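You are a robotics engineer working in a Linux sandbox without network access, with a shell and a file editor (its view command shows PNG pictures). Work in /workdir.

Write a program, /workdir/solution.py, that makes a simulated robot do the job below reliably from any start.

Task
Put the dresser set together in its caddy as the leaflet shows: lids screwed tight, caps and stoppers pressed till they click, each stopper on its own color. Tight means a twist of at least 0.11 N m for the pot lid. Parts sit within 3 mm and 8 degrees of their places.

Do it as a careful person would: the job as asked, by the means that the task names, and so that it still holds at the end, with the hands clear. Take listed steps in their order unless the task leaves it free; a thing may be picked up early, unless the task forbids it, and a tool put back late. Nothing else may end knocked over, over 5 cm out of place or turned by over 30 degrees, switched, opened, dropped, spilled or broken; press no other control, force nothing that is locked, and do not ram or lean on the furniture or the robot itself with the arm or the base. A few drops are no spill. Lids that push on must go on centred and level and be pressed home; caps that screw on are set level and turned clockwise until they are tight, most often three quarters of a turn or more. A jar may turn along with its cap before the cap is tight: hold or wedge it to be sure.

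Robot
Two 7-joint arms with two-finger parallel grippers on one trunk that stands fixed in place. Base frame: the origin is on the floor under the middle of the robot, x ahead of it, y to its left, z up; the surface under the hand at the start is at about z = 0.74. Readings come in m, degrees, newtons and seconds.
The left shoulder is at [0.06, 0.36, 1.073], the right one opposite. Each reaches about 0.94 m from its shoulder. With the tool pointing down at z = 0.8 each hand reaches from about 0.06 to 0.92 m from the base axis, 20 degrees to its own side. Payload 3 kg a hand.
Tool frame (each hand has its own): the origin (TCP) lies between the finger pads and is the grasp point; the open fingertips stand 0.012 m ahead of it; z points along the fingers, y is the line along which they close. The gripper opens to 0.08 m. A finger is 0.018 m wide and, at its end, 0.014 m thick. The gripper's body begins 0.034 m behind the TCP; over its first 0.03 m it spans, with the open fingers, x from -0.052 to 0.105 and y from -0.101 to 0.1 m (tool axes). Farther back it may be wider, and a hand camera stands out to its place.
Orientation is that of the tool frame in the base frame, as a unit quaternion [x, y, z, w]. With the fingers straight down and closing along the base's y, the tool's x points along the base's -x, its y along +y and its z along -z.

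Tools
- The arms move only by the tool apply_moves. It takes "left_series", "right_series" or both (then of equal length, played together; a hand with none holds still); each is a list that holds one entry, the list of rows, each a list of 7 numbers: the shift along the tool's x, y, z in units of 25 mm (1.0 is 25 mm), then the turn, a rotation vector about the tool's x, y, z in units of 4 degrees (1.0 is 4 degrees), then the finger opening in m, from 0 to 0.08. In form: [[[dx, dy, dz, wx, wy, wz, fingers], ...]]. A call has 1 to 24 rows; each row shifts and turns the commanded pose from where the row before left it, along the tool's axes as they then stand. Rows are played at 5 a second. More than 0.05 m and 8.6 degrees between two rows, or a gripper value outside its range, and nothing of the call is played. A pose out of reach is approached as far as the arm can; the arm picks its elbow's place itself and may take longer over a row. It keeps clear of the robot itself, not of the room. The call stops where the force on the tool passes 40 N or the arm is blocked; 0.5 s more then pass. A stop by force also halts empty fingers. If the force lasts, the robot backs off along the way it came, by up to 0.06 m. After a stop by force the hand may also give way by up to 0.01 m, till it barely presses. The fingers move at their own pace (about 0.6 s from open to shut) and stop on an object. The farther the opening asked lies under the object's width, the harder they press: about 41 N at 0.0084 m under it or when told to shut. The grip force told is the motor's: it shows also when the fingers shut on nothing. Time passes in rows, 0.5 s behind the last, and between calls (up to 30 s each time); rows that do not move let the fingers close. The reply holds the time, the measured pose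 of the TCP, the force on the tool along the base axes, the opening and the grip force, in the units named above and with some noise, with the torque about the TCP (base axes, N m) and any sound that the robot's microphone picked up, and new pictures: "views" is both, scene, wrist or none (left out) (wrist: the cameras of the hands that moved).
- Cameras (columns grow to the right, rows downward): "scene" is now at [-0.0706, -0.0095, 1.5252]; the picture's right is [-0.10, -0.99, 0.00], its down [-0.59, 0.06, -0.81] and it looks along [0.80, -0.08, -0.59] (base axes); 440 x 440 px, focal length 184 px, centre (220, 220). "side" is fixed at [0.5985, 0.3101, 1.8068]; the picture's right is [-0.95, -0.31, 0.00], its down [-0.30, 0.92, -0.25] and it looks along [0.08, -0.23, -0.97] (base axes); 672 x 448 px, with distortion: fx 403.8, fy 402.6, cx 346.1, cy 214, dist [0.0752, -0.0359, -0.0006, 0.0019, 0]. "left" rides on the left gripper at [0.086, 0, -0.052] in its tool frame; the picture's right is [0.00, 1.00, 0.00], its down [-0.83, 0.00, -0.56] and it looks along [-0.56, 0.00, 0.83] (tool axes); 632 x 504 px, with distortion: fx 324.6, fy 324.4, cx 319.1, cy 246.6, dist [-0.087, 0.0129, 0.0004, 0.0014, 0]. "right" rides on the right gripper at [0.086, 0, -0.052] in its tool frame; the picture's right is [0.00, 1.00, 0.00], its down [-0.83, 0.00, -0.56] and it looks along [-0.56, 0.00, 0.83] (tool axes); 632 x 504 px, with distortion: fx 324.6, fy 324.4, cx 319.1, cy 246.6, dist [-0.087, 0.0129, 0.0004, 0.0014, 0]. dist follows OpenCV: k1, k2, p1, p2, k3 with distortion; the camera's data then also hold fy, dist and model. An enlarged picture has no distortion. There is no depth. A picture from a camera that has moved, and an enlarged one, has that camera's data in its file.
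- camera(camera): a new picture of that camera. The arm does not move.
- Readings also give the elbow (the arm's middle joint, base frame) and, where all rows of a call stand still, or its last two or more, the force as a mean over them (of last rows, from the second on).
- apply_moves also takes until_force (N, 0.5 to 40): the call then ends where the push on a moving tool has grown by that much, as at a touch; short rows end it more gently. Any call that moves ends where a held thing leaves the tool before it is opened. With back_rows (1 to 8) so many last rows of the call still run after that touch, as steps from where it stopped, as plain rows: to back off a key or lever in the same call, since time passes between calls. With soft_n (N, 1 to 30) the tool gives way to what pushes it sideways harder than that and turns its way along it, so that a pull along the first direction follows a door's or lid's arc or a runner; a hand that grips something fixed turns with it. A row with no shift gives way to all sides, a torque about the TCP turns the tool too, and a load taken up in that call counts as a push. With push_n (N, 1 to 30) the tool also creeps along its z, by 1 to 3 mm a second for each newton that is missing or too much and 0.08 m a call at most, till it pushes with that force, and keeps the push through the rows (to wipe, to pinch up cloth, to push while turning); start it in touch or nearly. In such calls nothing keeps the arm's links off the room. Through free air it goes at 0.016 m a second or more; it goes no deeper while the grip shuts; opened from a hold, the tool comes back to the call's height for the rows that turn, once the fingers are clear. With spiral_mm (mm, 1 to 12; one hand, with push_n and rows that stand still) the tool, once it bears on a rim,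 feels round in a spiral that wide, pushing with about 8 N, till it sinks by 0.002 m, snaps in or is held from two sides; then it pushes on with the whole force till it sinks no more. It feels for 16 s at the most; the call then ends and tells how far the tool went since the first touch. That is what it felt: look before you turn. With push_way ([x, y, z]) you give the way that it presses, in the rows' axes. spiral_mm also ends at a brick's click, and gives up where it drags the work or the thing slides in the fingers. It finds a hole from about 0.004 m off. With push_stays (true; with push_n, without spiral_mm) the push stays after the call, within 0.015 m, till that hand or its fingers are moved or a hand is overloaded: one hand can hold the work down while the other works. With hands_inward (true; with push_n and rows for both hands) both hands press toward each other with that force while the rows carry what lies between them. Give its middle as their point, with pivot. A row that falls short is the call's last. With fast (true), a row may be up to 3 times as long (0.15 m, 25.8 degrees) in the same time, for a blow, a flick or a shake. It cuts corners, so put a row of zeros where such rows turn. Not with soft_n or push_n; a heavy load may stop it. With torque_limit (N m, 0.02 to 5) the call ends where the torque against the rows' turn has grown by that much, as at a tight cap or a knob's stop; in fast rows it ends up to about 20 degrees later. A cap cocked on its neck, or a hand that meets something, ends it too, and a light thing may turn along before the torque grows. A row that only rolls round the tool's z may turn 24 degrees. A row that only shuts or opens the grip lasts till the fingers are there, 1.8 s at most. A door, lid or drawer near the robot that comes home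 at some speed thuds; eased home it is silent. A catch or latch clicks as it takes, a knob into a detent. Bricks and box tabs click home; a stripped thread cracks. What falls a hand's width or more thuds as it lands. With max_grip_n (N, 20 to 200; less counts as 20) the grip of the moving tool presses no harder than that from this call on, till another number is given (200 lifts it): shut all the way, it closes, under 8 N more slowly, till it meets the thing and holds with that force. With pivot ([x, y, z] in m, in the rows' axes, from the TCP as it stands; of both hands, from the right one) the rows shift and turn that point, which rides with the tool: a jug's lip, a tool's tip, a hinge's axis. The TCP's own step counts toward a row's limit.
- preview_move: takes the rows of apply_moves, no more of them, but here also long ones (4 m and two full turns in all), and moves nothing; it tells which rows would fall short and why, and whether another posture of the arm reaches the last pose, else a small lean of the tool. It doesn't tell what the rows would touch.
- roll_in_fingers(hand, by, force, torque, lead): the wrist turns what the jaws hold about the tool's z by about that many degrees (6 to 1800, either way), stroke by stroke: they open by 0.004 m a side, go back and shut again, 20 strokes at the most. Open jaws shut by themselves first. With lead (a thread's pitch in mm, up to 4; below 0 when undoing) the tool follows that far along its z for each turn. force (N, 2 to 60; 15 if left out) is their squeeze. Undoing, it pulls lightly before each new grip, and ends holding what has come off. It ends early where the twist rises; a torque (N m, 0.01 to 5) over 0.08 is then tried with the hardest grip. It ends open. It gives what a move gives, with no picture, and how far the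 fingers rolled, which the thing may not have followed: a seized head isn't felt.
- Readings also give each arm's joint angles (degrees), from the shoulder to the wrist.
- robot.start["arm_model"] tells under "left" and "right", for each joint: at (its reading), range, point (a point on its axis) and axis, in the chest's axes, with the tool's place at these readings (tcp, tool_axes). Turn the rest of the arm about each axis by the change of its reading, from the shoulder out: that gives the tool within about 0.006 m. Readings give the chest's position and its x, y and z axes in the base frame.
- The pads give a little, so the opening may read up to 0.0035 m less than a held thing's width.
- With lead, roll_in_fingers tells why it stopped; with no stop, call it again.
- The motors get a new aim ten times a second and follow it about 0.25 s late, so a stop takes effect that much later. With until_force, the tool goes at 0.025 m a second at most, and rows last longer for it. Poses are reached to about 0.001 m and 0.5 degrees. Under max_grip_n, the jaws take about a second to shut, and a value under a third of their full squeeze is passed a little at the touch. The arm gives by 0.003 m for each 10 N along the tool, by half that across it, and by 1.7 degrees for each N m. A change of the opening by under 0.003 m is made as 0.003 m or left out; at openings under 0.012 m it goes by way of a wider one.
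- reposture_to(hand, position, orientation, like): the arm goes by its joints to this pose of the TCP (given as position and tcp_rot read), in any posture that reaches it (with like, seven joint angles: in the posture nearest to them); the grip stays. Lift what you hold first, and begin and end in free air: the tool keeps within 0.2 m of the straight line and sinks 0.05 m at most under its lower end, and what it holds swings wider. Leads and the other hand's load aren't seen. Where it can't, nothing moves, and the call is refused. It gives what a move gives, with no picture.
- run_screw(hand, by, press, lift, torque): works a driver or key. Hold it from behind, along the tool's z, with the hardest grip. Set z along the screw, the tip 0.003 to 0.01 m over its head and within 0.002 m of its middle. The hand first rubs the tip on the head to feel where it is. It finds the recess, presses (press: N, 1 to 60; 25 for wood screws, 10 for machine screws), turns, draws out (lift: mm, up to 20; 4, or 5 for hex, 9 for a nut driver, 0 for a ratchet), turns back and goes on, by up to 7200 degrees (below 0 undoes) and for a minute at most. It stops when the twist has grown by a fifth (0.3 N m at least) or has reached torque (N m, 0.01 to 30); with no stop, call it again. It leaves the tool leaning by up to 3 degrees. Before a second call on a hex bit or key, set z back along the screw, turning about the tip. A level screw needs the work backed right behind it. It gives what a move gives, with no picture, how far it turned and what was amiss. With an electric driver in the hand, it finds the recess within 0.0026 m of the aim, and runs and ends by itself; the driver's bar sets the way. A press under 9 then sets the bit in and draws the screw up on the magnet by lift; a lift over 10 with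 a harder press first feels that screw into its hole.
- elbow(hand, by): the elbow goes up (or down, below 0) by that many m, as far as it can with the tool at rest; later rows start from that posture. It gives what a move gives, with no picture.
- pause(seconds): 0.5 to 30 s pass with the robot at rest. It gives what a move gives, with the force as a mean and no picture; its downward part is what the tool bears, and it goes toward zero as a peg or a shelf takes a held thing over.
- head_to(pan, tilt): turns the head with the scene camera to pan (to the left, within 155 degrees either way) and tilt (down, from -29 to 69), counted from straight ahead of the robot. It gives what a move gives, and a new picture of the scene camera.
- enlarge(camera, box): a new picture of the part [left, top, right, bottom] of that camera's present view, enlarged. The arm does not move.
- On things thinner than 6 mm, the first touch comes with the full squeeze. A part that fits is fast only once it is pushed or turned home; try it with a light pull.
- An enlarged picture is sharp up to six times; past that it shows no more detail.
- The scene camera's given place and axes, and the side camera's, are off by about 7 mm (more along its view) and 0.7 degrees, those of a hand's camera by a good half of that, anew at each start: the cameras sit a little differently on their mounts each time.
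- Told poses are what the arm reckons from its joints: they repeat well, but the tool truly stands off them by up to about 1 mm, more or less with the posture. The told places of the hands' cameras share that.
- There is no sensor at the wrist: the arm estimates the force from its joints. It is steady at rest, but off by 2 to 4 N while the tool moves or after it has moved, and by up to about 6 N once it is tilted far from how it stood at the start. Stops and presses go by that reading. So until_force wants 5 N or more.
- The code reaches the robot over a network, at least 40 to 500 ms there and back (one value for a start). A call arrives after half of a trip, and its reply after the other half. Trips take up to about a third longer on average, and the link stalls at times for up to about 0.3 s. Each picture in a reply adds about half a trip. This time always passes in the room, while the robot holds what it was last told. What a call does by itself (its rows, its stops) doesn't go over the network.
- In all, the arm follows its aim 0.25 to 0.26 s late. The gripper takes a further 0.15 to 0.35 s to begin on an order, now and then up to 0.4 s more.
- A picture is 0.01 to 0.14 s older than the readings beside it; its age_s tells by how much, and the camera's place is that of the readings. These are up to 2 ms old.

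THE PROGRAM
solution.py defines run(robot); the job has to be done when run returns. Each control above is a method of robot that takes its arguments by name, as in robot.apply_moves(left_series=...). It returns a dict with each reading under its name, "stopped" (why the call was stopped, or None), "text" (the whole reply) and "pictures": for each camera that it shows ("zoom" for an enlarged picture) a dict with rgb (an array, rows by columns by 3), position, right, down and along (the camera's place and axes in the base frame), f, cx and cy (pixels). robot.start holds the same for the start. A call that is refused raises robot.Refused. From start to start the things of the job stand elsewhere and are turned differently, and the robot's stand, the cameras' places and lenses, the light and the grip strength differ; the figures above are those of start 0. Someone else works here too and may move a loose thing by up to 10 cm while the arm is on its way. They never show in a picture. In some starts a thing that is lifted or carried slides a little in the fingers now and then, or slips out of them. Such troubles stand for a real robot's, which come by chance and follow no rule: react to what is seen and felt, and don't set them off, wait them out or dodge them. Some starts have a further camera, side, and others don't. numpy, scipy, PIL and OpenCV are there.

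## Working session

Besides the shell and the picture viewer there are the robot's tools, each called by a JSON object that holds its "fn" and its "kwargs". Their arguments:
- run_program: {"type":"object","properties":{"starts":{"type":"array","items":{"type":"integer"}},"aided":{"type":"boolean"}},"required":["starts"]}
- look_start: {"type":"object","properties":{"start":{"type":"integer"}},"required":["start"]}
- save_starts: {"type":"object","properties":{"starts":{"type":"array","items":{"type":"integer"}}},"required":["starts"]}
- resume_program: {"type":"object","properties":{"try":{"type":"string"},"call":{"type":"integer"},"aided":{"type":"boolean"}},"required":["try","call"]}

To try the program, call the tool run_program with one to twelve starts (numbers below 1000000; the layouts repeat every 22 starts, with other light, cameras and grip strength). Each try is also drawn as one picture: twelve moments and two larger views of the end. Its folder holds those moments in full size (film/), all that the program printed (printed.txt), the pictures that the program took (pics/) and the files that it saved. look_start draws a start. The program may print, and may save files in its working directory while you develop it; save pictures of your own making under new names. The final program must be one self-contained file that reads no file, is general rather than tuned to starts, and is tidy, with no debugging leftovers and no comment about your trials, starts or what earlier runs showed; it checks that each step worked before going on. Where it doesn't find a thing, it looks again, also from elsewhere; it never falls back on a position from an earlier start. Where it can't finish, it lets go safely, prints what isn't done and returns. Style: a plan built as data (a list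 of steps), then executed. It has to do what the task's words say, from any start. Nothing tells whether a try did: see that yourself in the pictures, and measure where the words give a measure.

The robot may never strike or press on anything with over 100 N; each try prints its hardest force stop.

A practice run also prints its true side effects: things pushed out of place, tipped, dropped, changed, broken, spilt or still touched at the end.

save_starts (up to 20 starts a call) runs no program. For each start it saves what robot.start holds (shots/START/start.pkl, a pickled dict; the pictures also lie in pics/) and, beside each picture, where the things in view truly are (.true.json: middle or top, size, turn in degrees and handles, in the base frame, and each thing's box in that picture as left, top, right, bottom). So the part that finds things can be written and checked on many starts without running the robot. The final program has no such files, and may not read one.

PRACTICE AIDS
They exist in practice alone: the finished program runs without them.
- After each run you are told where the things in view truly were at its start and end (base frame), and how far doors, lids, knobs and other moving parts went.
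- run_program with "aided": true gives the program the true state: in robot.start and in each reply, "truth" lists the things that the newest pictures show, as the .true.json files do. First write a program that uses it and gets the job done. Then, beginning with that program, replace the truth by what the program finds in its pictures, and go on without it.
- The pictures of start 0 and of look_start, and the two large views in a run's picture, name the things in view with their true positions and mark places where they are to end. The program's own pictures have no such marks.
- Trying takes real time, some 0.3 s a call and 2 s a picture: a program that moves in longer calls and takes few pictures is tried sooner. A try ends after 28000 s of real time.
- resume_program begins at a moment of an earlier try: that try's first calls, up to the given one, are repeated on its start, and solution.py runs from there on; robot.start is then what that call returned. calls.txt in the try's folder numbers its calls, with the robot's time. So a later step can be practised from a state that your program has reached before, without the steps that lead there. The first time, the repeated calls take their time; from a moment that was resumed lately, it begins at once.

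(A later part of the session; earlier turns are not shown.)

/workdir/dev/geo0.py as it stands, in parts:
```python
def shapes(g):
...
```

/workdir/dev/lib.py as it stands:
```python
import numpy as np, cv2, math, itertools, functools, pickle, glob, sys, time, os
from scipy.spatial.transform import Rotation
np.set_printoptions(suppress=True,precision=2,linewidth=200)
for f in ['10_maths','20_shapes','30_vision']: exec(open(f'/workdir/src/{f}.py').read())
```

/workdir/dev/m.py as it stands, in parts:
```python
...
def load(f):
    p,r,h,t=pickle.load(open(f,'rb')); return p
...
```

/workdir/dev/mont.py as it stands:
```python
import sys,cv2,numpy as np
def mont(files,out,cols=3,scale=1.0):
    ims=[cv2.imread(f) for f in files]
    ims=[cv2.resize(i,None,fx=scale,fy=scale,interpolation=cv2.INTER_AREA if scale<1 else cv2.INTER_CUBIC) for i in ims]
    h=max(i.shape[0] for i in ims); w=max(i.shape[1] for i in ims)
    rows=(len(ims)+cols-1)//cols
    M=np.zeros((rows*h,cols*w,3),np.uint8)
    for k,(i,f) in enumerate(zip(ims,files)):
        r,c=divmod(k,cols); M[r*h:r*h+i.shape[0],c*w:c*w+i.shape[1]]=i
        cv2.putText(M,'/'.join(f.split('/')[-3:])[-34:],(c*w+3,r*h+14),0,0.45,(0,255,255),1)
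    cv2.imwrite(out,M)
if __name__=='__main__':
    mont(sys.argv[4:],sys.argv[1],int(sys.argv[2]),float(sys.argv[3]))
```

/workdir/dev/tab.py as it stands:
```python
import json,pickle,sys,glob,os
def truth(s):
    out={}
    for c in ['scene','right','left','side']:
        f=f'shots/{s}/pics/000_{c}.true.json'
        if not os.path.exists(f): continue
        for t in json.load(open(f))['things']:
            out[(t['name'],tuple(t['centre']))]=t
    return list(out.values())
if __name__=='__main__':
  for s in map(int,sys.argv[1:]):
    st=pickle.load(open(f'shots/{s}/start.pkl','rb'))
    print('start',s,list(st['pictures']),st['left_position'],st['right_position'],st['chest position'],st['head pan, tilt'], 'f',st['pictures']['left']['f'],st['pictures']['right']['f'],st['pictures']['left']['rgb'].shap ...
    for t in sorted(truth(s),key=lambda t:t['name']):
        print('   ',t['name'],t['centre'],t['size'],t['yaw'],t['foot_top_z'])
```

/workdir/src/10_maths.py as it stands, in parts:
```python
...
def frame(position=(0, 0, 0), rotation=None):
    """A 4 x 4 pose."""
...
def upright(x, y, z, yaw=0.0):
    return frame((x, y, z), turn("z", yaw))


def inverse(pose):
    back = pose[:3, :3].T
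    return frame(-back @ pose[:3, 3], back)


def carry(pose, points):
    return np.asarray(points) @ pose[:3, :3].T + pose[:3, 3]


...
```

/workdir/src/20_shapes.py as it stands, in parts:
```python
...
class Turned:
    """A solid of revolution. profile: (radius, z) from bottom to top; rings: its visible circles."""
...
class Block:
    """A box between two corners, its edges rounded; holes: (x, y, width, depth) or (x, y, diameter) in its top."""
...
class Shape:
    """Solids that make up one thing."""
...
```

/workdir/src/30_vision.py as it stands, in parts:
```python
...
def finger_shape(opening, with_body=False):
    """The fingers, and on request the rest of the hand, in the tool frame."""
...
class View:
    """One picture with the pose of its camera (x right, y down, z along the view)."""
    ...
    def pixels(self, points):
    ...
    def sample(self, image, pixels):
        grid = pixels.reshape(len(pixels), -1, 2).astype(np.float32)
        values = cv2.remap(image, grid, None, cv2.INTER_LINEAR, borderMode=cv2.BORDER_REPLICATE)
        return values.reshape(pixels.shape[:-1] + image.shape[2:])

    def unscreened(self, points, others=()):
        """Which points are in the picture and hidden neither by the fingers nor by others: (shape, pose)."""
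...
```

```bash
cd /workdir && python dev/tab.py 0 1 2 3 && python dev/mont.py view/a.png 2 1.0 start0/pics/000_scene.png start0/pics/000_side.png start0/pics/000_left.png start0/pics/000_right.png
```

```text
start 0 ['scene', 'right', 'left', 'side'] [0.5748, 0.1968, 1.0178] [0.587, -0.2022, 1.0602] [0.0001, 0.0, 1.0731] [-5.8, 36.2] f 324.6 324.6 (504, 632, 3)
    bottle stopper [0.642, -0.378, 0.765] [0.022, 0.022, 0.04] -117.0 [0.745, 0.785]
    bottle stopper [0.687, -0.288, 0.765] [0.022, 0.022, 0.04] -117.0 [0.745, 0.785]
    bottle stopper [0.665, -0.333, 0.765] [0.022, 0.022, 0.04] -117.0 [0.745, 0.785]
    cream pot [0.604, 0.21, 0.76] [0.044, 0.044, 0.04] -81.0 [0.74, 0.78]
    cream pot [0.694, 0.342, 0.76] [0.044, 0.044, 0.04] -74.0 [0.74, 0.78]
    dresser caddy [0.76, 0.01, 0.764] [0.27, 0.15, 0.048] -116.0 [0.74, 0.788]
    lipstick cap [0.709, -0.38, 0.763] [0.021, 0.021, 0.038] -117.0 [0.744, 0.782]
    lipstick cap [0.689, -0.419, 0.763] [0.021, 0.021, 0.038] -117.0 [0.744, 0.782]
    open lipstick [0.748, -0.301, 0.773] [0.019, 0.019, 0.059] -117.0 [0.744, 0.803]
    open lipstick [0.728, -0.34, 0.773] [0.019, 0.019, 0.059] -117.0 [0.744, 0.803]
    pot lid [0.744, -0.189, 0.748] [0.043, 0.043, 0.017] -62.0 [0.74, 0.757]
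    pot lid [0.859, -0.305, 0.748] [0.043, 0.043, 0.017] -85.0 [0.74, 0.757]
    scent bottle [0.871, 0.32, 0.775] [0.038, 0.038, 0.071] -114.0 [0.74, 0.811]
    scent bottle [0.944, 0.306, 0.775] [0.042, 0.042, 0.071] -93.0 [0.74, 0.811]
    scent bottle [0.796, 0.234, 0.775] [0.05, 0.028, 0.071] -78.0 [0.74, 0.811]
    stopper board [0.692, -0.346, 0.748] [0.18, 0.11, 0.016] -117.0 [0.74, 0.756]
start 1 ['scene', 'right', 'left', 'side'] [0.6689, 0.1846, 1.0201] [0.3529, -0.6601, 1.0191] [0.0001, -0.0002, 1.073] [2.2, 45.1] f 324.6 324.6 (504, 632, 3)
    bottle stopper [0.644, -0.363, 0.765] [0.022, 0.022, 0.04] -109.0 [0.745, 0.785]
    bottle stopper [0.676, -0.268, 0.765] [0.022, 0.022, 0.04] -109.0 [0.745, 0.785]
    bottle stopper [0.66, -0.316, 0.765] [0.022, 0.022, 0.04] -109.0 [0.745, 0.785]
    cream pot [0.609, 0.2, 0.76] [0.044, 0.044, 0.04] -123.0 [0.74, 0.78]
    cream pot [0.58, 0.28, 0.76] [0.044, 0.044, 0.04] -97.0 [0.74, 0.78]
    dresser caddy [0.814, -0.038, 0.764] [0.27, 0.15, 0.048] -91.0 [0.74, 0.788]
    lipstick cap [0.71, -0.356, 0.763] [0.021, 0.021, 0.038] -109.0 [0.744, 0.782]
    lipstick cap [0.696, -0.397, 0.763] [0.021, 0.021, 0.038] -109.0 [0.744, 0.782]
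    open lipstick [0.738, -0.272, 0.773] [0.019, 0.019, 0.059] -109.0 [0.744, 0.803]
    open lipstick [0.724, -0.314, 0.773] [0.019, 0.019, 0.059] -109.0 [0.744, 0.803]
    pot lid [0.818, -0.235, 0.748] [0.043, 0.043, 0.017] -103.0 [0.74, 0.757]
    pot lid [0.833, -0.311, 0.748] [0.043, 0.043, 0.017] -107.0 [0.74, 0.757]
    scent bottle [0.766, 0.32, 0.775] [0.038, 0.038, 0.071] -106.0 [0.74, 0.811]
    scent bottle [0.763, 0.417, 0.775] [0.042, 0.042, 0.071] -83.0 [0.74, 0.811]
    scent bottle [0.796, 0.209, 0.775] [0.05, 0.028, 0.071] -127.0 [0.74, 0.811]
start 2 ['scene', 'right', 'left', 'side'] [0.5753, 0.1931, 0.9941] [0.6532, -0.243, 1.0799] [-0.0, -0.0001, 1.073] [-2.2, 34.3] f 324.6 324.6 (504, 632, 3)
    bottle stopper [0.633, -0.372, 0.765] [0.022, 0.022, 0.04] -81.0 [0.745, 0.785]
    bottle stopper [0.617, -0.273, 0.765] [0.022, 0.022, 0.04] -81.0 [0.745, 0.785]
    bottle stopper [0.625, -0.323, 0.765] [0.022, 0.022, 0.04] -81.0 [0.745, 0.785]
    cream pot [0.724, 0.226, 0.76] [0.044, 0.044, 0.04] -107.0 [0.74, 0.78]
    cream pot [0.743, 0.36, 0.76] [0.044, 0.044, 0.04] -75.0 [0.74, 0.78]
    dresser caddy [0.749, -0.018, 0.764] [0.27, 0.15, 0.048] -99.0 [0.74, 0.788]
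    lipstick cap [0.688, -0.335, 0.763] [0.021, 0.021, 0.038] -81.0 [0.744, 0.782]
    lipstick cap [0.695, -0.379, 0.763] [0.021, 0.021, 0.038] -81.0 [0.744, 0.782]
    open lipstick [0.674, -0.248, 0.773] [0.019, 0.019, 0.059] -81.0 [0.744, 0.803]
    open lipstick [0.681, -0.292, 0.773] [0.019, 0.019, 0.059] -81.0 [0.744, 0.803]
    pot lid [0.811, -0.275, 0.748] [0.043, 0.043, 0.017] -87.0 [0.74, 0.757]
    pot lid [0.79, -0.373, 0.748] [0.043, 0.043, 0.017] -124.0 [0.74, 0.757]
    scent bottle [0.864, 0.18, 0.775] [0.038, 0.038, 0.071] -109.0 [0.74, 0.811]
    scent bottle [0.895, 0.34, 0.775] [0.042, 0.042, 0.071] -70.0 [0.74, 0.811]
    scent bottle [0.792, 0.214, 0.775] [0.05, 0.028, 0.071] -61.0 [0.74, 0.811]
    stopper board [0.655, -0.318, 0.748] [0.18, 0.11, 0.016] -81.0 [0.74, 0.756]
start 3 ['scene', 'right', 'left', 'side'] [0.6183, 0.2216, 1.0524] [0.5521, -0.1937, 1.0314] [-0.0001, 0.0001, 1.073] [-7.2, 49.9] f 324.6 324.6 (504, 632, 3)
    bottle stopper [0.651, -0.365, 0.765] [0.022, 0.022, 0.04] -97.0 [0.745, 0.785]
    bottle stopper [0.664, -0.266, 0.765] [0.022, 0.022, 0.04] -97.0 [0.745, 0.785]
    bottle stopper [0.658, -0.315, 0.765] [0.022, 0.022, 0.04] -97.0 [0.745, 0.785]
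    cream pot [0.631, 0.159, 0.76] [0.044, 0.044, 0.04] -94.0 [0.74, 0.78]
    cream pot [0.668, 0.299, 0.76] [0.044, 0.044, 0.04] -99.0 [0.74, 0.78]
    dresser caddy [0.807, -0.029, 0.764] [0.27, 0.15, 0.048] -85.0 [0.74, 0.788]
    lipstick cap [0.715, -0.345, 0.763] [0.021, 0.021, 0.038] -97.0 [0.744, 0.782]
    lipstick cap [0.709, -0.388, 0.763] [0.021, 0.021, 0.038] -97.0 [0.744, 0.782]
    open lipstick [0.726, -0.258, 0.773] [0.019, 0.019, 0.059] -97.0 [0.744, 0.803]
    open lipstick [0.72, -0.301, 0.773] [0.019, 0.019, 0.059] -97.0 [0.744, 0.803]
    pot lid [0.838, -0.273, 0.748] [0.043, 0.043, 0.017] -113.0 [0.74, 0.757]
    pot lid [0.917, -0.236, 0.748] [0.043, 0.043, 0.017] -88.0 [0.74, 0.757]
    scent bottle [0.836, 0.256, 0.775] [0.038, 0.038, 0.071] -58.0 [0.74, 0.811]
    scent bottle [0.763, 0.419, 0.775] [0.042, 0.042, 0.071] -93.0 [0.74, 0.811]
    scent bottle [0.744, 0.226, 0.775] [0.05, 0.028, 0.071] -97.0 [0.74, 0.811]
    stopper board [0.688, -0.319, 0.748] [0.18, 0.11, 0.016] -97.0 [0.74, 0.756]
```

View /workdir/view/a.png

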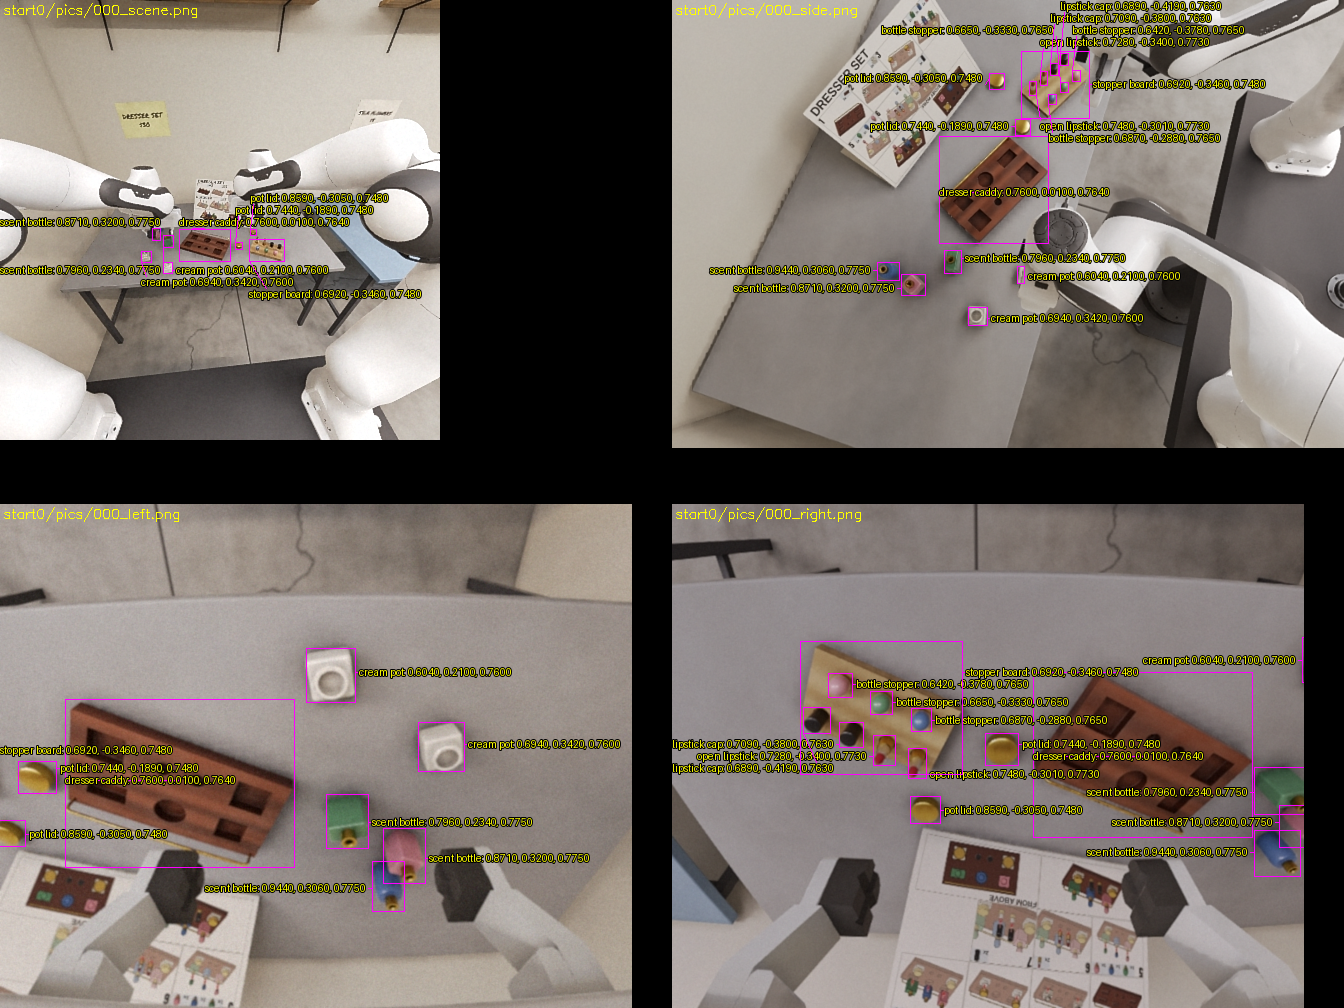

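```bash
cd /workdir && python - <<'E'
import pickle,json,glob,numpy as np,sys
sys.path.insert(0,'dev')
from tab import truth
st=pickle.load(open('shots/0/start.pkl','rb'))
print([k for k in st])
print(json.dumps(st['arm_model'])[:1900])
names={}
for s in range(40):
    for t in truth(s):
        if t['name'] not in ('bottle stopper','cream pot','dresser caddy','lipstick cap','open lipstick','pot lid','scent bottle','stopper board'):
            names.setdefault(t['name'],[]).append((s,t['centre'],t['size'],t['yaw']))
for k,v in names.items():
    print(k,len(v))
    for x in v[:24]: print('   ',x)
E
sed -n 1,30p runs/005_start0/calls.txt | cut -c1-200; ls runs/005_start0 | head -20
```

```text
['stopped', 'text', 'time', 'left_position', 'left_tcp_rot', 'left_ft_force', 'left_ft_torque', 'left_opening', 'left_grasp_force', 'left_joint angles', 'left_elbow', 'right_position', 'right_tcp_rot', 'right_ft_force', 'right_ft_torque', 'right_opening', 'right_grasp_force', 'right_joint angles', 'right_elbow', 'chest position', 'chest axes', 'head pan, tilt', 'pictures', 'arm_model']
{"left": {"at": [12.04, 2.13, 5.6, 124.2, -0.25, 53.73, 17.85], "range": [[-164.0, 164.0], [-99.0, 99.0], [-164.0, 164.0], [6.0, 174.0], [-164.0, 164.0], [-33.0, 179.0], [-209.0, 119.0]], "point": [[0.06, 0.36, 0.0], [0.06, 0.36, 0.0], [0.0715, 0.3576, 0.3158], [0.15, 0.3326, 0.3127], [0.4913, 0.2234, 0.1518], [0.4913, 0.2234, 0.1518], [0.575, 0.1966, 0.0447]], "axis": [[0.0, 0.0, -1.0], [0.2087, 0.978, 0.0], [-0.0363, 0.0077, -0.9993], [0.3031, 0.953, -0.0036], [-0.7672, 0.2462, 0.5922], [0.3055, 0.9522, -0.0001], [0.0009, -0.0001, 1.0]], "slides": [false, false, false, false, false, false, false], "tcp": [0.5749, 0.1966, -0.0553], "tool_axes": [[-1.0, -0.0011, 0.0009], [-0.0011, 1.0, 0.0001], [-0.0009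, 0.0001, -1.0]]}, "right": {"at": [12.34, 0.98, 4.34, 118.99, -0.08, 60.01, 16.71], "range": [[-164.0, 164.0], [-99.0, 99.0], [-164.0, 164.0], [6.0, 174.0], [-164.0, 164.0], [-33.0, 179.0], [-209.0, 119.0]], "point": [[0.06, -0.36, 0.0], [0.06, -0.36, 0.0], [0.0653, -0.3588, 0.316], [0.1443, -0.3352, 0.3145], [0.5024, -0.2278, 0.1942], [0.5024, -0.2278, 0.1942], [0.5867, -0.2024, 0.0873]], "axis": [[0.0, 0.0, 1.0], [-0.2137, 0.9769, 0.0], [0.0167, 0.0036, 0.9999], [-0.2869, 0.958, 0.0013], [0.8297, 0.2492, -0.4994], [-0.2876, 0.9578, 0.0001], [0.0005, 0.0002, -1.0]], "slides": [false, false, false, false, false, false, false], "tcp": [0.5868, -0.2024, -0.0127], "tool_axes": [[-1.0, 0.0, -0.0005], [0.0, 1.0, 0.0002], [0.0005, 0.0002, -1.0]]}}
1 1.8 s apply_moves
2 4.4 s apply_moves
3 4.6 s camera
4 7.5 s apply_moves
5 7.6 s camera
6 12.3 s apply_moves
7 12.4 s camera
8 15.4 s apply_moves
9 15.5 s camera
10 18.6 s apply_moves
11 18.7 s camera
12 20.7 s apply_moves
13 20.8 s camera
14 24.7 s apply_moves
15 24.9 s camera
16 28.4 s apply_moves
17 28.5 s camera
18 30.4 s apply_moves
19 32.6 s apply_moves
20 32.8 s enlarge
21 33.0 s enlarge
22 36.1 s apply_moves
23 36.2 s enlarge
24 36.5 s enlarge
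25 41.4 s apply_moves
26 41.5 s enlarge
27 41.7 s enlarge
28 45.6 s apply_moves
29 45.8 s enlarge
30 46.0 s enlarge
bR0.pkl
bR0.png
bR1.pkl
bR1.png
bR2.pkl
bR2.png
bR3.pkl
bR3.png
cL0.pkl
cL0.png
cL1.pkl
cL1.png
cL2.pkl
cL2.png
cL3.pkl
cL3.png
cL4.pkl
cL4.png
cL5.pkl
cL5.png
```

```bash
cd /workdir && ls shots/*/pics/000_side.png | head -30 | wc -l; python dev/mont.py view/a.png 4 0.55 $(for s in $(seq 0 21); do ls shots/$s/pics/000_side.png 2>/dev/null; done | head -16)
```

```text
30
```

View /workdir/view/a.png

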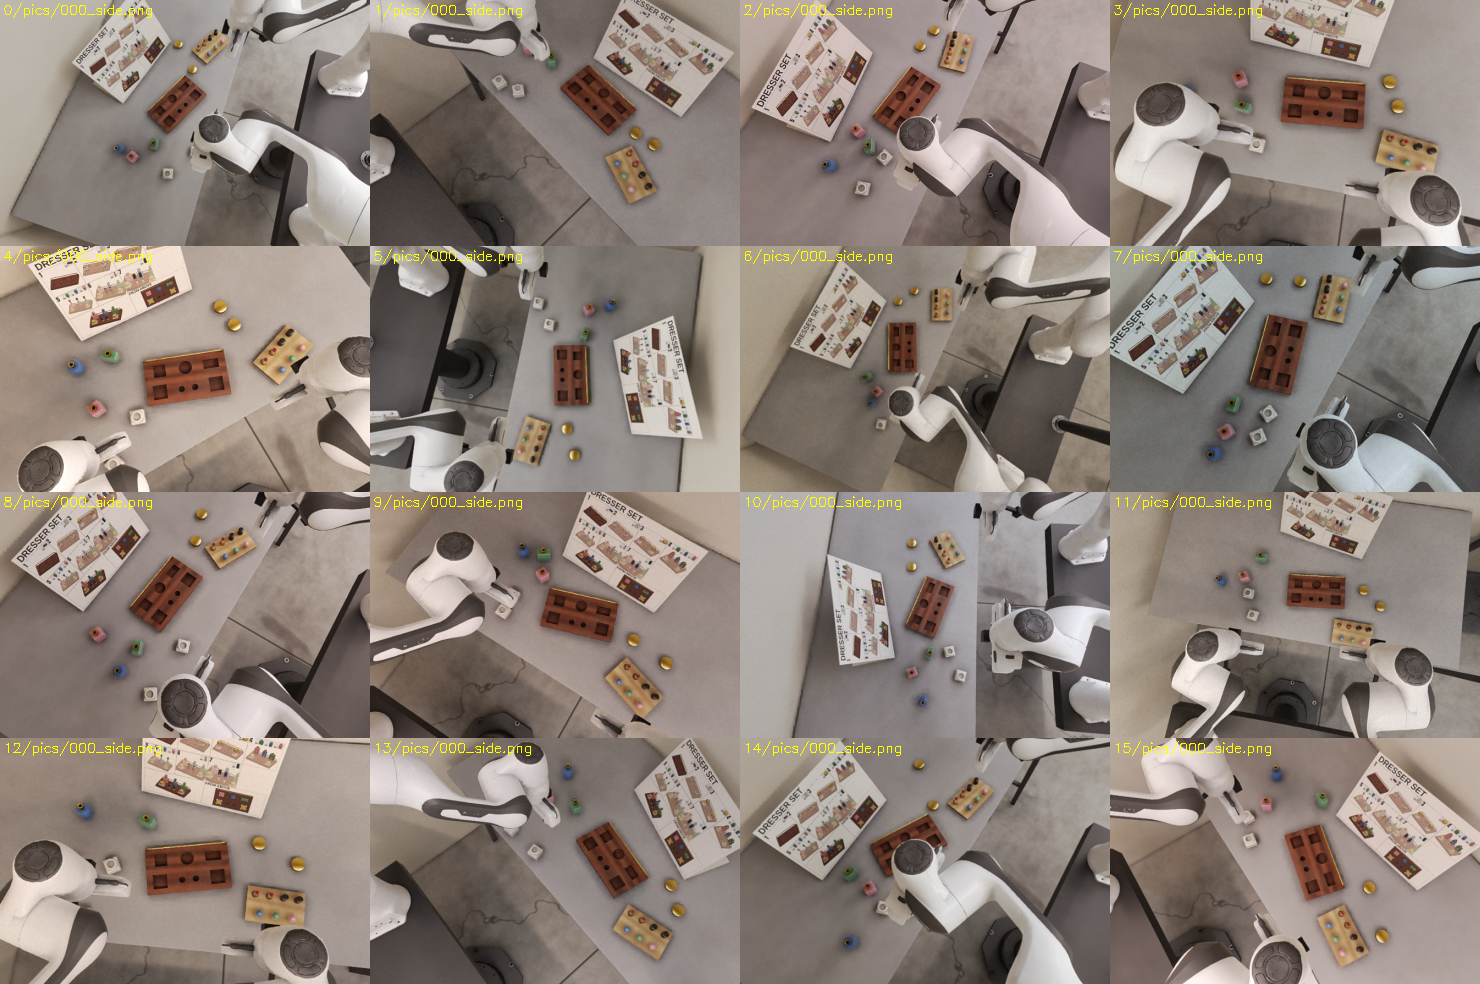

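```bash
cd /workdir && python dev/mont.py view/a.png 6 0.4 $(for s in 1 2 3 5 7 8 9 11 13 17 20 23 26 29 31 34 36 38; do echo shots/$s/pics/000_left.png shots/$s/pics/000_right.png; done)
```

```text
(no output)
```

View /workdir/view/a.png

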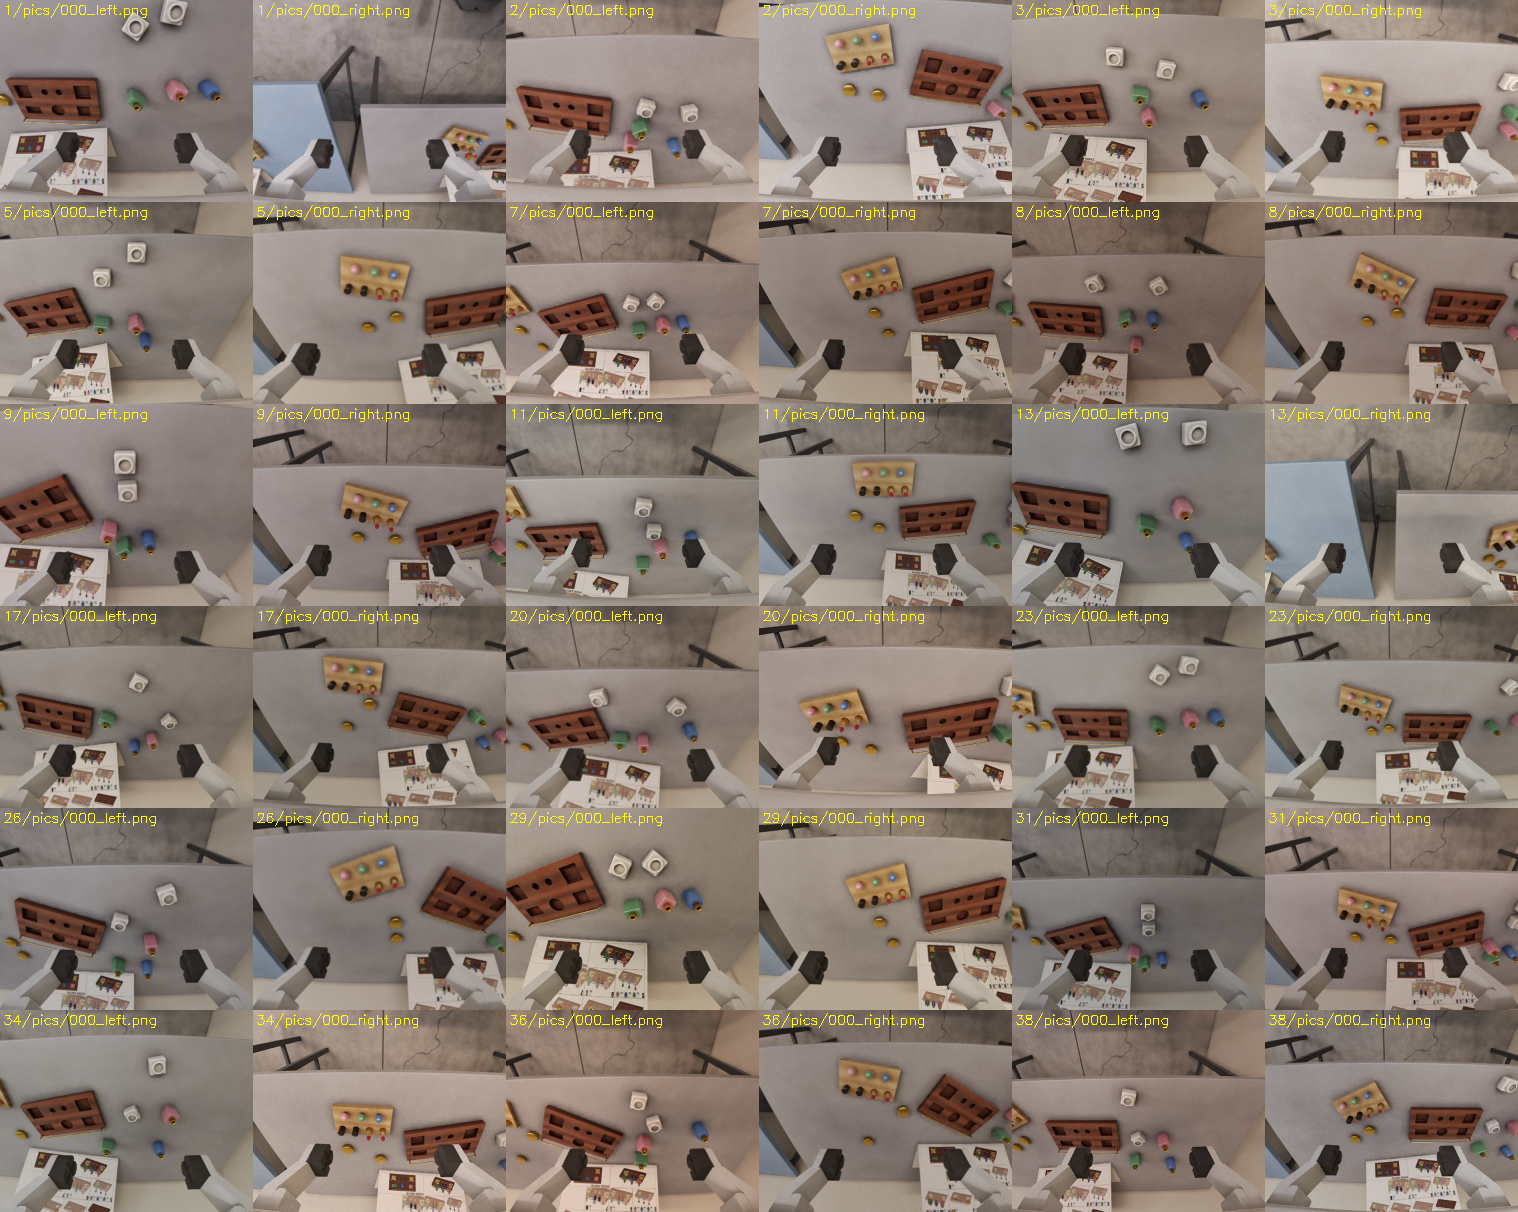

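```bash
cd /workdir && cat > dev/col.py <<'E'
exec(open('/workdir/dev/lib.py').read())
sys.path.insert(0,'dev')
from tab import truth
G.update(pot_r=4.1,pot_ro=17.4,pot_ri=13,n_r=9.5,b_h=55.7,b_r=4.3,ch=23)
S=shapes(G)
def campose(p): return frame(p['position'],np.array([p['right'],p['down'],p['along']]).T)
def named(s):
    out=[]
    T=truth(s); board=[t for t in T if t['name']=='stopper board']
    for t in T:
        n=t['name']; P=upright(*t['centre'][:2],t['foot_top_z'][0],t['yaw'])
        k={'cream pot':'pot','dresser caddy':'caddy','lipstick cap':'cap','open lipstick':'lipstick','pot lid':'lid','stopper board':'board'}.get(n)
        c=k
        if n=='scent bottle': k=c={0.038:'pink',0.042:'blue',0.05:'green'}[t['size'][0]]
        if n=='bottle stopper':
            b=upright(*board[0]['centre'],board[0]['yaw']); x=carry(inverse(b),P[:3,3])[0]
            k='stopper'; c='s_'+('pink' if x>.02 else 'blue' if x<-.02 else 'green')
        out.append((c,S[k],P))
    return out
if __name__=='__main__':
  D={}
  for s in range(40):
    st=pickle.load(open(f'shots/{s}/start.pkl','rb')); N=named(s)
    for h in ('left','right'):
        p=st['pictures'][h]; tool=frame(st[h+'_position'],Rotation.from_quat(st[h+'_tcp_rot']).as_matrix())
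        if abs(tool[1,3])>.45: continue
        v=View(p,campose(p),[(finger_shape(.08),tool)])
        g=np.stack(np.meshgrid(np.linspace(.55,.9,30),np.linspace(-.45,.45,60),[.74]),-1).reshape(-1,3)
        g=g[v.unscreened(g)]; tab=np.median(v.sample(v.rgb,v.pixels(g)),0)
        img=cv2.GaussianBlur(v.rgb.astype(np.float32),(0,0),1.2)/tab.astype(np.float32)
        D.setdefault('tab',[]).append(tab[None]/128); D.setdefault('table',[]).append(v.sample(img,v.pixels(g)))
        for c,sh,P in N:
            so=sh.solids[0]
            rng=np.random.default_rng(0); q=rng.uniform(-1,1,(200,3))*(so.high-so.low)*(0.2 if c not in('caddy','board') else .45)+(so.high+so.low)/2
            if c[:2]=='s_': q=q*[.5,.5,.3]+[0,0,.02]
            if c=='lipstick': q=q*[.5,.5,.3]+[0,0,.012]
            q=carry(P,q); q=q[v.unscreened(q,[(a,b) for cc,a,b in N if b is not P and cc not in('board','caddy')])]
            if len(q)>50: D.setdefault(c,[]).append(v.sample(img,v.pixels(q)))
  for c,L in D.items():
    m=np.array([np.median(l,0) for l in L]); a=np.vstack(L)
    f=lambda x:np.stack([np.log(x.mean(1)),np.log(x[:,0]/x[:,1]),np.log(x[:,2]/x[:,1])],1)
    print(f'{c:9s}',len(L),'median rgb',np.median(m,0),'| lum,r/g,b/g of medians',*np.percentile(f(m),[5,50,95],axis=0).T,'| px',*np.percentile(f(a),[10,90],axis=0).T)
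E
python dev/col.py
```

```text
Traceback (most recent call last):
  File "/workdir/dev/col.py", line 4, in <module>
    G.update(pot_r=4.1,pot_ro=17.4,pot_ri=13,n_r=9.5,b_h=55.7,b_r=4.3,ch=23)
    ^
NameError: name 'G' is not defined
```

```bash
cd /workdir && sed -i "s#^sys.path.insert(0,'dev')#sys.path.insert(0,'dev'); exec(open('/workdir/dev/geo0.py').read())#" dev/col.py && python dev/col.py
```

```text
Traceback (most recent call last):
  File "/workdir/dev/col.py", line 23, in <module>
    st=pickle.load(open(f'shots/{s}/start.pkl','rb')); N=named(s)
                                                         ~~~~~^^^
  File "/workdir/dev/col.py", line 16, in named
    b=upright(*board[0]['centre'],board[0]['yaw']); x=carry(inverse(b),P[:3,3])[0]
               ~~~~~^^^
IndexError: list index out of range
```

```bash
cd /workdir && sed -i "s#^        if n=='bottle stopper':#        if n=='bottle stopper' and not board: continue\n        if n=='bottle stopper':#" dev/col.py && python dev/col.py
```

```text
tab       77 median rgb [1.05 0.96 0.89] | lum,r/g,b/g of medians [-0.16 -0.03  0.16] [0.05 0.1  0.15] [-0.12 -0.06 -0.01] | px [-0.14  0.09] [0.06 0.14] [-0.1  -0.02]
table     77 median rgb [1. 1. 1.] | lum,r/g,b/g of medians [-0. -0.  0.] [-0.01  0.    0.01] [-0.01 -0.    0.01] | px [-0.71  0.17] [-0.04  0.48] [-0.3   0.04]
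caddy     77 median rgb [0.7  0.44 0.34] | lum,r/g,b/g of medians [-0.83 -0.7  -0.57] [0.41 0.46 0.52] [-0.31 -0.25 -0.22] | px [-1.66 -0.45] [0.41 0.7 ] [-0.38 -0.21]
pink      49 median rgb [1.17 0.8  0.91] | lum,r/g,b/g of medians [-0.17 -0.04  0.1 ] [0.28 0.36 0.43] [0.07 0.11 0.14] | px [-0.17  0.1 ] [0.27 0.43] [0.08 0.14]
blue      45 median rgb [0.51 0.71 1.08] | lum,r/g,b/g of medians [-0.47 -0.26 -0.14] [-0.38 -0.34 -0.29] [0.36 0.42 0.45] | px [-0.46 -0.13] [-0.39 -0.27] [0.36 0.46]
green     66 median rgb [0.55 0.85 0.65] | lum,r/g,b/g of medians [-0.54 -0.38 -0.21] [-0.48 -0.44 -0.36] [-0.3  -0.27 -0.23] | px [-0.57 -0.21] [-0.47 -0.36] [-0.31 -0.23]
pot       89 median rgb [1.32 1.36 1.36] | lum,r/g,b/g of medians [0.09 0.3  0.41] [-0.06 -0.03  0.01] [-0.04 -0.01  0.02] | px [0.01 0.43] [-0.05  0.01] [-0.05  0.01]
lid       118 median rgb [1.03 0.83 0.3 ] | lum,r/g,b/g of medians [-0.61 -0.33 -0.11] [0.16 0.22 0.28] [-1.12 -1.   -0.84] | px [-0.55 -0.15] [0.15 0.27] [-1.11 -0.78]
lipstick  89 median rgb [1.03 0.86 0.5 ] | lum,r/g,b/g of medians [-0.54 -0.22 -0.04] [0.12 0.2  0.56] [-1.1  -0.51 -0.17] | px [-0.52 -0.05] [0.13 0.42] [-1.03 -0.24]
s_pink    38 median rgb [1.42 1.21 1.34] | lum,r/g,b/g of medians [-0.02  0.27  0.4 ] [0.11 0.17 0.34] [0.05 0.09 0.11] | px [-0.    0.39] [0.11 0.33] [0.05 0.11]
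s_blue    41 median rgb [0.77 1.02 1.37] | lum,r/g,b/g of medians [-0.18  0.06  0.24] [-0.31 -0.24 -0.18] [0.23 0.31 0.39] | px [-0.15  0.26] [-0.3  -0.18] [0.22 0.37]
s_green   38 median rgb [0.97 1.25 1.1 ] | lum,r/g,b/g of medians [-0.24  0.11  0.25] [-0.37 -0.29 -0.22] [-0.27 -0.16 -0.07] | px [-0.23  0.23] [-0.36 -0.22] [-0.27 -0.08]
cap       76 median rgb [0.3  0.27 0.23] | lum,r/g,b/g of medians [-1.72 -1.31 -0.88] [0.06 0.16 0.32] [-0.45 -0.17  0.02] | px [-1.74 -0.79] [0.05 0.32] [-0.46  0.01]
board     39 median rgb [1.17 1.   0.71] | lum,r/g,b/g of medians [-0.11 -0.03  0.03] [0.11 0.15 0.18] [-0.37 -0.34 -0.28] | px [-0.23  0.08] [0.09 0.2 ] [-0.39 -0.27]
```

```bash
cd /workdir && cat > src/00_head.py <<'E'
"""Puts the dresser set together in its caddy, in the leaflet's order.

The hand cameras find the parts by colour and measure them by fitting their outlines. The job is
a list of steps (PLAN); each step is carried out, checked, and tried again if the check fails.
"""

import functools
import itertools
import math
from dataclasses import dataclass

import cv2
import numpy as np
from scipy.spatial.transform import Rotation

E
cat > src/25_kinds.py <<'E'
# -------------------------------------------------------------- the set's parts


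@dataclass(frozen=True)
class Kind:
    """paint: colour of the shape's first solid; period: the turn that leaves it the same, 0 if round;
    grips: heights (mm) at which the fingers may take it."""
    shape: Shape
    paint: str
    period: float = 0
    grips: tuple = ()


def bottle(body):
    return Shape(body, Turned([(9.5, 55.7), (9.5, 71)], rings=[(9.5, 55.7), (9.5, 71)]))


TABLE = 0.74
POCKETS = {"left pot": (-92, -36, 46, 46), "right pot": (92, -36, 46, 46),
           "green": (85, 33, 52, 30), "blue": (0, 33, 43.8), "pink": (-85, 33, 40, 40),
           "left lipstick": (-22, -36, 20.6), "right lipstick": (22, -36, 20.6)}

CADDY = Kind(Shape(Block((-135, -75, 3), (135, 75, 23), holes=POCKETS.values()),
                   Block((-130, 66, 43), (130, 72, 48), 2, drawn=False),
                   Block((-130, 66, 23), (-124, 72, 48), 2, drawn=False),
                   Block((124, 66, 23), (130, 72, 48), 2, drawn=False)), "red wood", 360)
BOARD = Kind(Shape(Block((-90, -55, 0), (90, 55, 16))), "pale wood", 180)
POT = Kind(Shape(Block((-22, -22, 0), (22, 22, 30), 4.1),
                 Turned([(17.4, 30), (17.4, 38.8), (16.2, 40)], rings=[(13, 40), (17.4, 30)])), "white", 90, (28,))
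LID = Kind(Shape(Turned([(21.45, 0), (21.45, 15.2), (17, 16.5), (1, 17)], rings=[(21.45, 15.2)])), "gold", 0, (15, 18))
BOTTLES = {"green": Kind(bottle(Block((-25, -14, 0), (25, 14, 55.7), 4.3)), "green", 180, (45, 72)),
           "pink": Kind(bottle(Block((-19, -19, 0), (19, 19, 55.7), 4.3)), "pink", 90, (45, 72)),
           "blue": Kind(bottle(Turned([(19, 0), (20.9, 1.5), (20.9, 47.6), (18.2, 53.7), (9.5, 55.7)])),
                        "blue", 0, (44, 72))}
STOPPER = Shape(Turned([(7, 15), (10.8, 19.8), (10.8, 30), (8.4, 36.5), (1.5, 39.7)]),
                Turned([(3.6, 0), (4.8, 2), (4.8, 11), (8.9, 11), (8.9, 15)]))
STOPPERS = {colour: Kind(STOPPER, colour, 0, (27, 30)) for colour in BOTTLES}
LIPSTICK = Kind(Shape(Turned([(8.45, 0), (9.45, 1), (9.45, 28.4)]),
                      Turned([(7.35, 28.4), (7.35, 42), (6.2, 45), (5.75, 45), (5.75, 52.9), (2.2, 59)],
                             rings=[(7.35, 28.4), (5.75, 45)])), "gold", 0, (29,))
CAP = Kind(Shape(Turned([(10.45, 0), (10.45, 36.5), (1, 38)], rings=[(10.45, 36.5)])), "black", 0, (24,))

# Where the small parts are handed out on the board (mm).
BOARD_PLACES = {"pink stopper": (50, -30, 5), "green stopper": (0, -30, 5), "blue stopper": (-50, -30, 5),
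                "left lipstick": (-66, 30, 4), "right lipstick": (-22, 30, 4),
                "left cap": (22, 30, 4), "right cap": (66, 30, 4)}

# Log brightness, log red/green and log blue/green against the table: (middle, spread).
PAINTS = {"red wood": ((-0.9, 0.53, -0.28), (0.95, 0.22, 0.2)),
          "pale wood": ((-0.1, 0.15, -0.34), (0.45, 0.11, 0.16)),
          "white": ((0.48, -0.02, -0.01), (0.33, 0.1, 0.1)),
          "black": ((-1.8, 0.1, -0.1), (1.1, 0.35, 0.5)),
          "gold": ((-0.3, 0.21, -1.05), (0.75, 0.18, 0.5)),
          "pink": ((0.05, 0.3, 0.11), (0.65, 0.21, 0.12)),
          "green": ((-0.15, -0.4, -0.22), (0.7, 0.23, 0.2)),
          "blue": ((-0.1, -0.32, 0.38), (0.7, 0.2, 0.22))}
E
cat > dev/lib.py <<'E'
import pickle, glob, sys, time, os, json
for f in sorted(glob.glob('/workdir/src/*.py')): exec(compile(open(f).read(),f,'exec'))
np.set_printoptions(suppress=True,precision=2,linewidth=200)
E
python - <<'E'
import pickle,numpy as np
for s in (0,1,13,24,30):
    st=pickle.load(open(f'/workdir/shots/{s}/start.pkl','rb'))
    p=st['pictures']['right']; print({k:(v if k!='rgb' else v.shape) for k,v in p.items()}); print(st['right_joint angles'],st['left_joint angles'])
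E
grep -n "push_n\|PUSH\|snap\|heard" runs/005_start0/printed.txt runs/006_start0/printed.txt | cut -c1-420 | head -20
```

```text
{'position': array([ 0.5008, -0.2021,  1.1117]), 'right': array([-1.e-03,  1.e+00,  7.e-04]), 'down': array([8.266e-01, 4.000e-04, 5.626e-01]), 'along': array([ 0.5626,  0.0012, -0.8267]), 'f': 324.6, 'cx': 319.1, 'cy': 246.6, 'fy': 324.4, 'dist': array([-0.087 ,  0.0129,  0.0004,  0.0014,  0.    ]), 'model': 'radial', 'age_s': 0.124, 'rgb': (504, 632, 3)}
[12.3, 1.0, 4.3, 119.0, -0.1, 60.0, 16.7] [12.0, 2.1, 5.6, 124.2, -0.2, 53.7, 17.8]
{'position': array([ 0.2667, -0.6603,  1.0708]), 'right': array([-4.e-04,  1.e+00,  1.e-03]), 'down': array([ 8.273e-01, -2.000e-04,  5.618e-01]), 'along': array([ 0.5618,  0.0011, -0.8273]), 'f': 324.6, 'cx': 319.1, 'cy': 246.6, 'fy': 324.4, 'dist': array([-0.087 ,  0.0129,  0.0004,  0.0014,  0.    ]), 'model': 'radial', 'age_s': 0.045, 'rgb': (504, 632, 3)}
[-46.2, -18.4, 0.5, 146.6, 0.2, 51.8, -46.0] [11.5, 17.4, 5.1, 103.1, -1.8, 59.6, 17.2]
{'position': array([ 0.3577, -0.7409,  1.0354]), 'right': array([2.e-04, 1.e+00, 2.e-04]), 'down': array([ 8.276e-01, -4.000e-04,  5.614e-01]), 'along': array([ 5.614e-01,  1.000e-04, -8.276e-01]), 'f': 324.6, 'cx': 319.1, 'cy': 246.6, 'fy': 324.4, 'dist': array([-0.087 ,  0.0129,  0.0004,  0.0014,  0.    ]), 'model': 'radial', 'age_s': 0.107, 'rgb': (504, 632, 3)}
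[-43.1, 4.9, -1.7, 126.2, 0.2, 49.0, -44.9] [11.2, 11.2, 5.3, 112.9, -1.2, 56.0, 17.1]
{'position': array([ 0.4629, -0.2677,  1.1208]), 'right': array([ 0.0022,  1.    , -0.0019]), 'down': array([ 8.272e-01, -7.000e-04,  5.619e-01]), 'along': array([ 0.5618, -0.0028, -0.8272]), 'f': 324.6, 'cx': 319.1, 'cy': 246.6, 'fy': 324.4, 'dist': array([-0.087 ,  0.0129,  0.0004,  0.0014,  0.    ]), 'model': 'radial', 'age_s': 0.04, 'rgb': (504, 632, 3)}
[5.5, -8.2, 5.0, 128.3, 0.8, 60.0, 10.1] [-42.5, -18.8, 0.4, 146.1, 0.1, 52.8, -42.2]
{'position': array([ 0.5446, -0.2359,  1.1177]), 'right': array([ 8.0e-04,  1.0e+00, -1.1e-03]), 'down': array([0.8261, 0.    , 0.5635]), 'along': array([ 0.5635, -0.0013, -0.8261]), 'f': 324.6, 'cx': 319.1, 'cy': 246.6, 'fy': 324.4, 'dist': array([-0.087 ,  0.0129,  0.0004,  0.0014,  0.    ]), 'model': 'radial', 'age_s': 0.107, 'rgb': (504, 632, 3)}
[7.5, 6.6, 4.9, 111.0, -0.7, 62.4, 12.7] [9.2, -19.8, 8.9, 143.1, 3.6, 56.6, 15.5]
runs/006_start0/printed.txt:201:     >> ['heard: snap', 'stops so far: 3, the hardest at 40 N']
```

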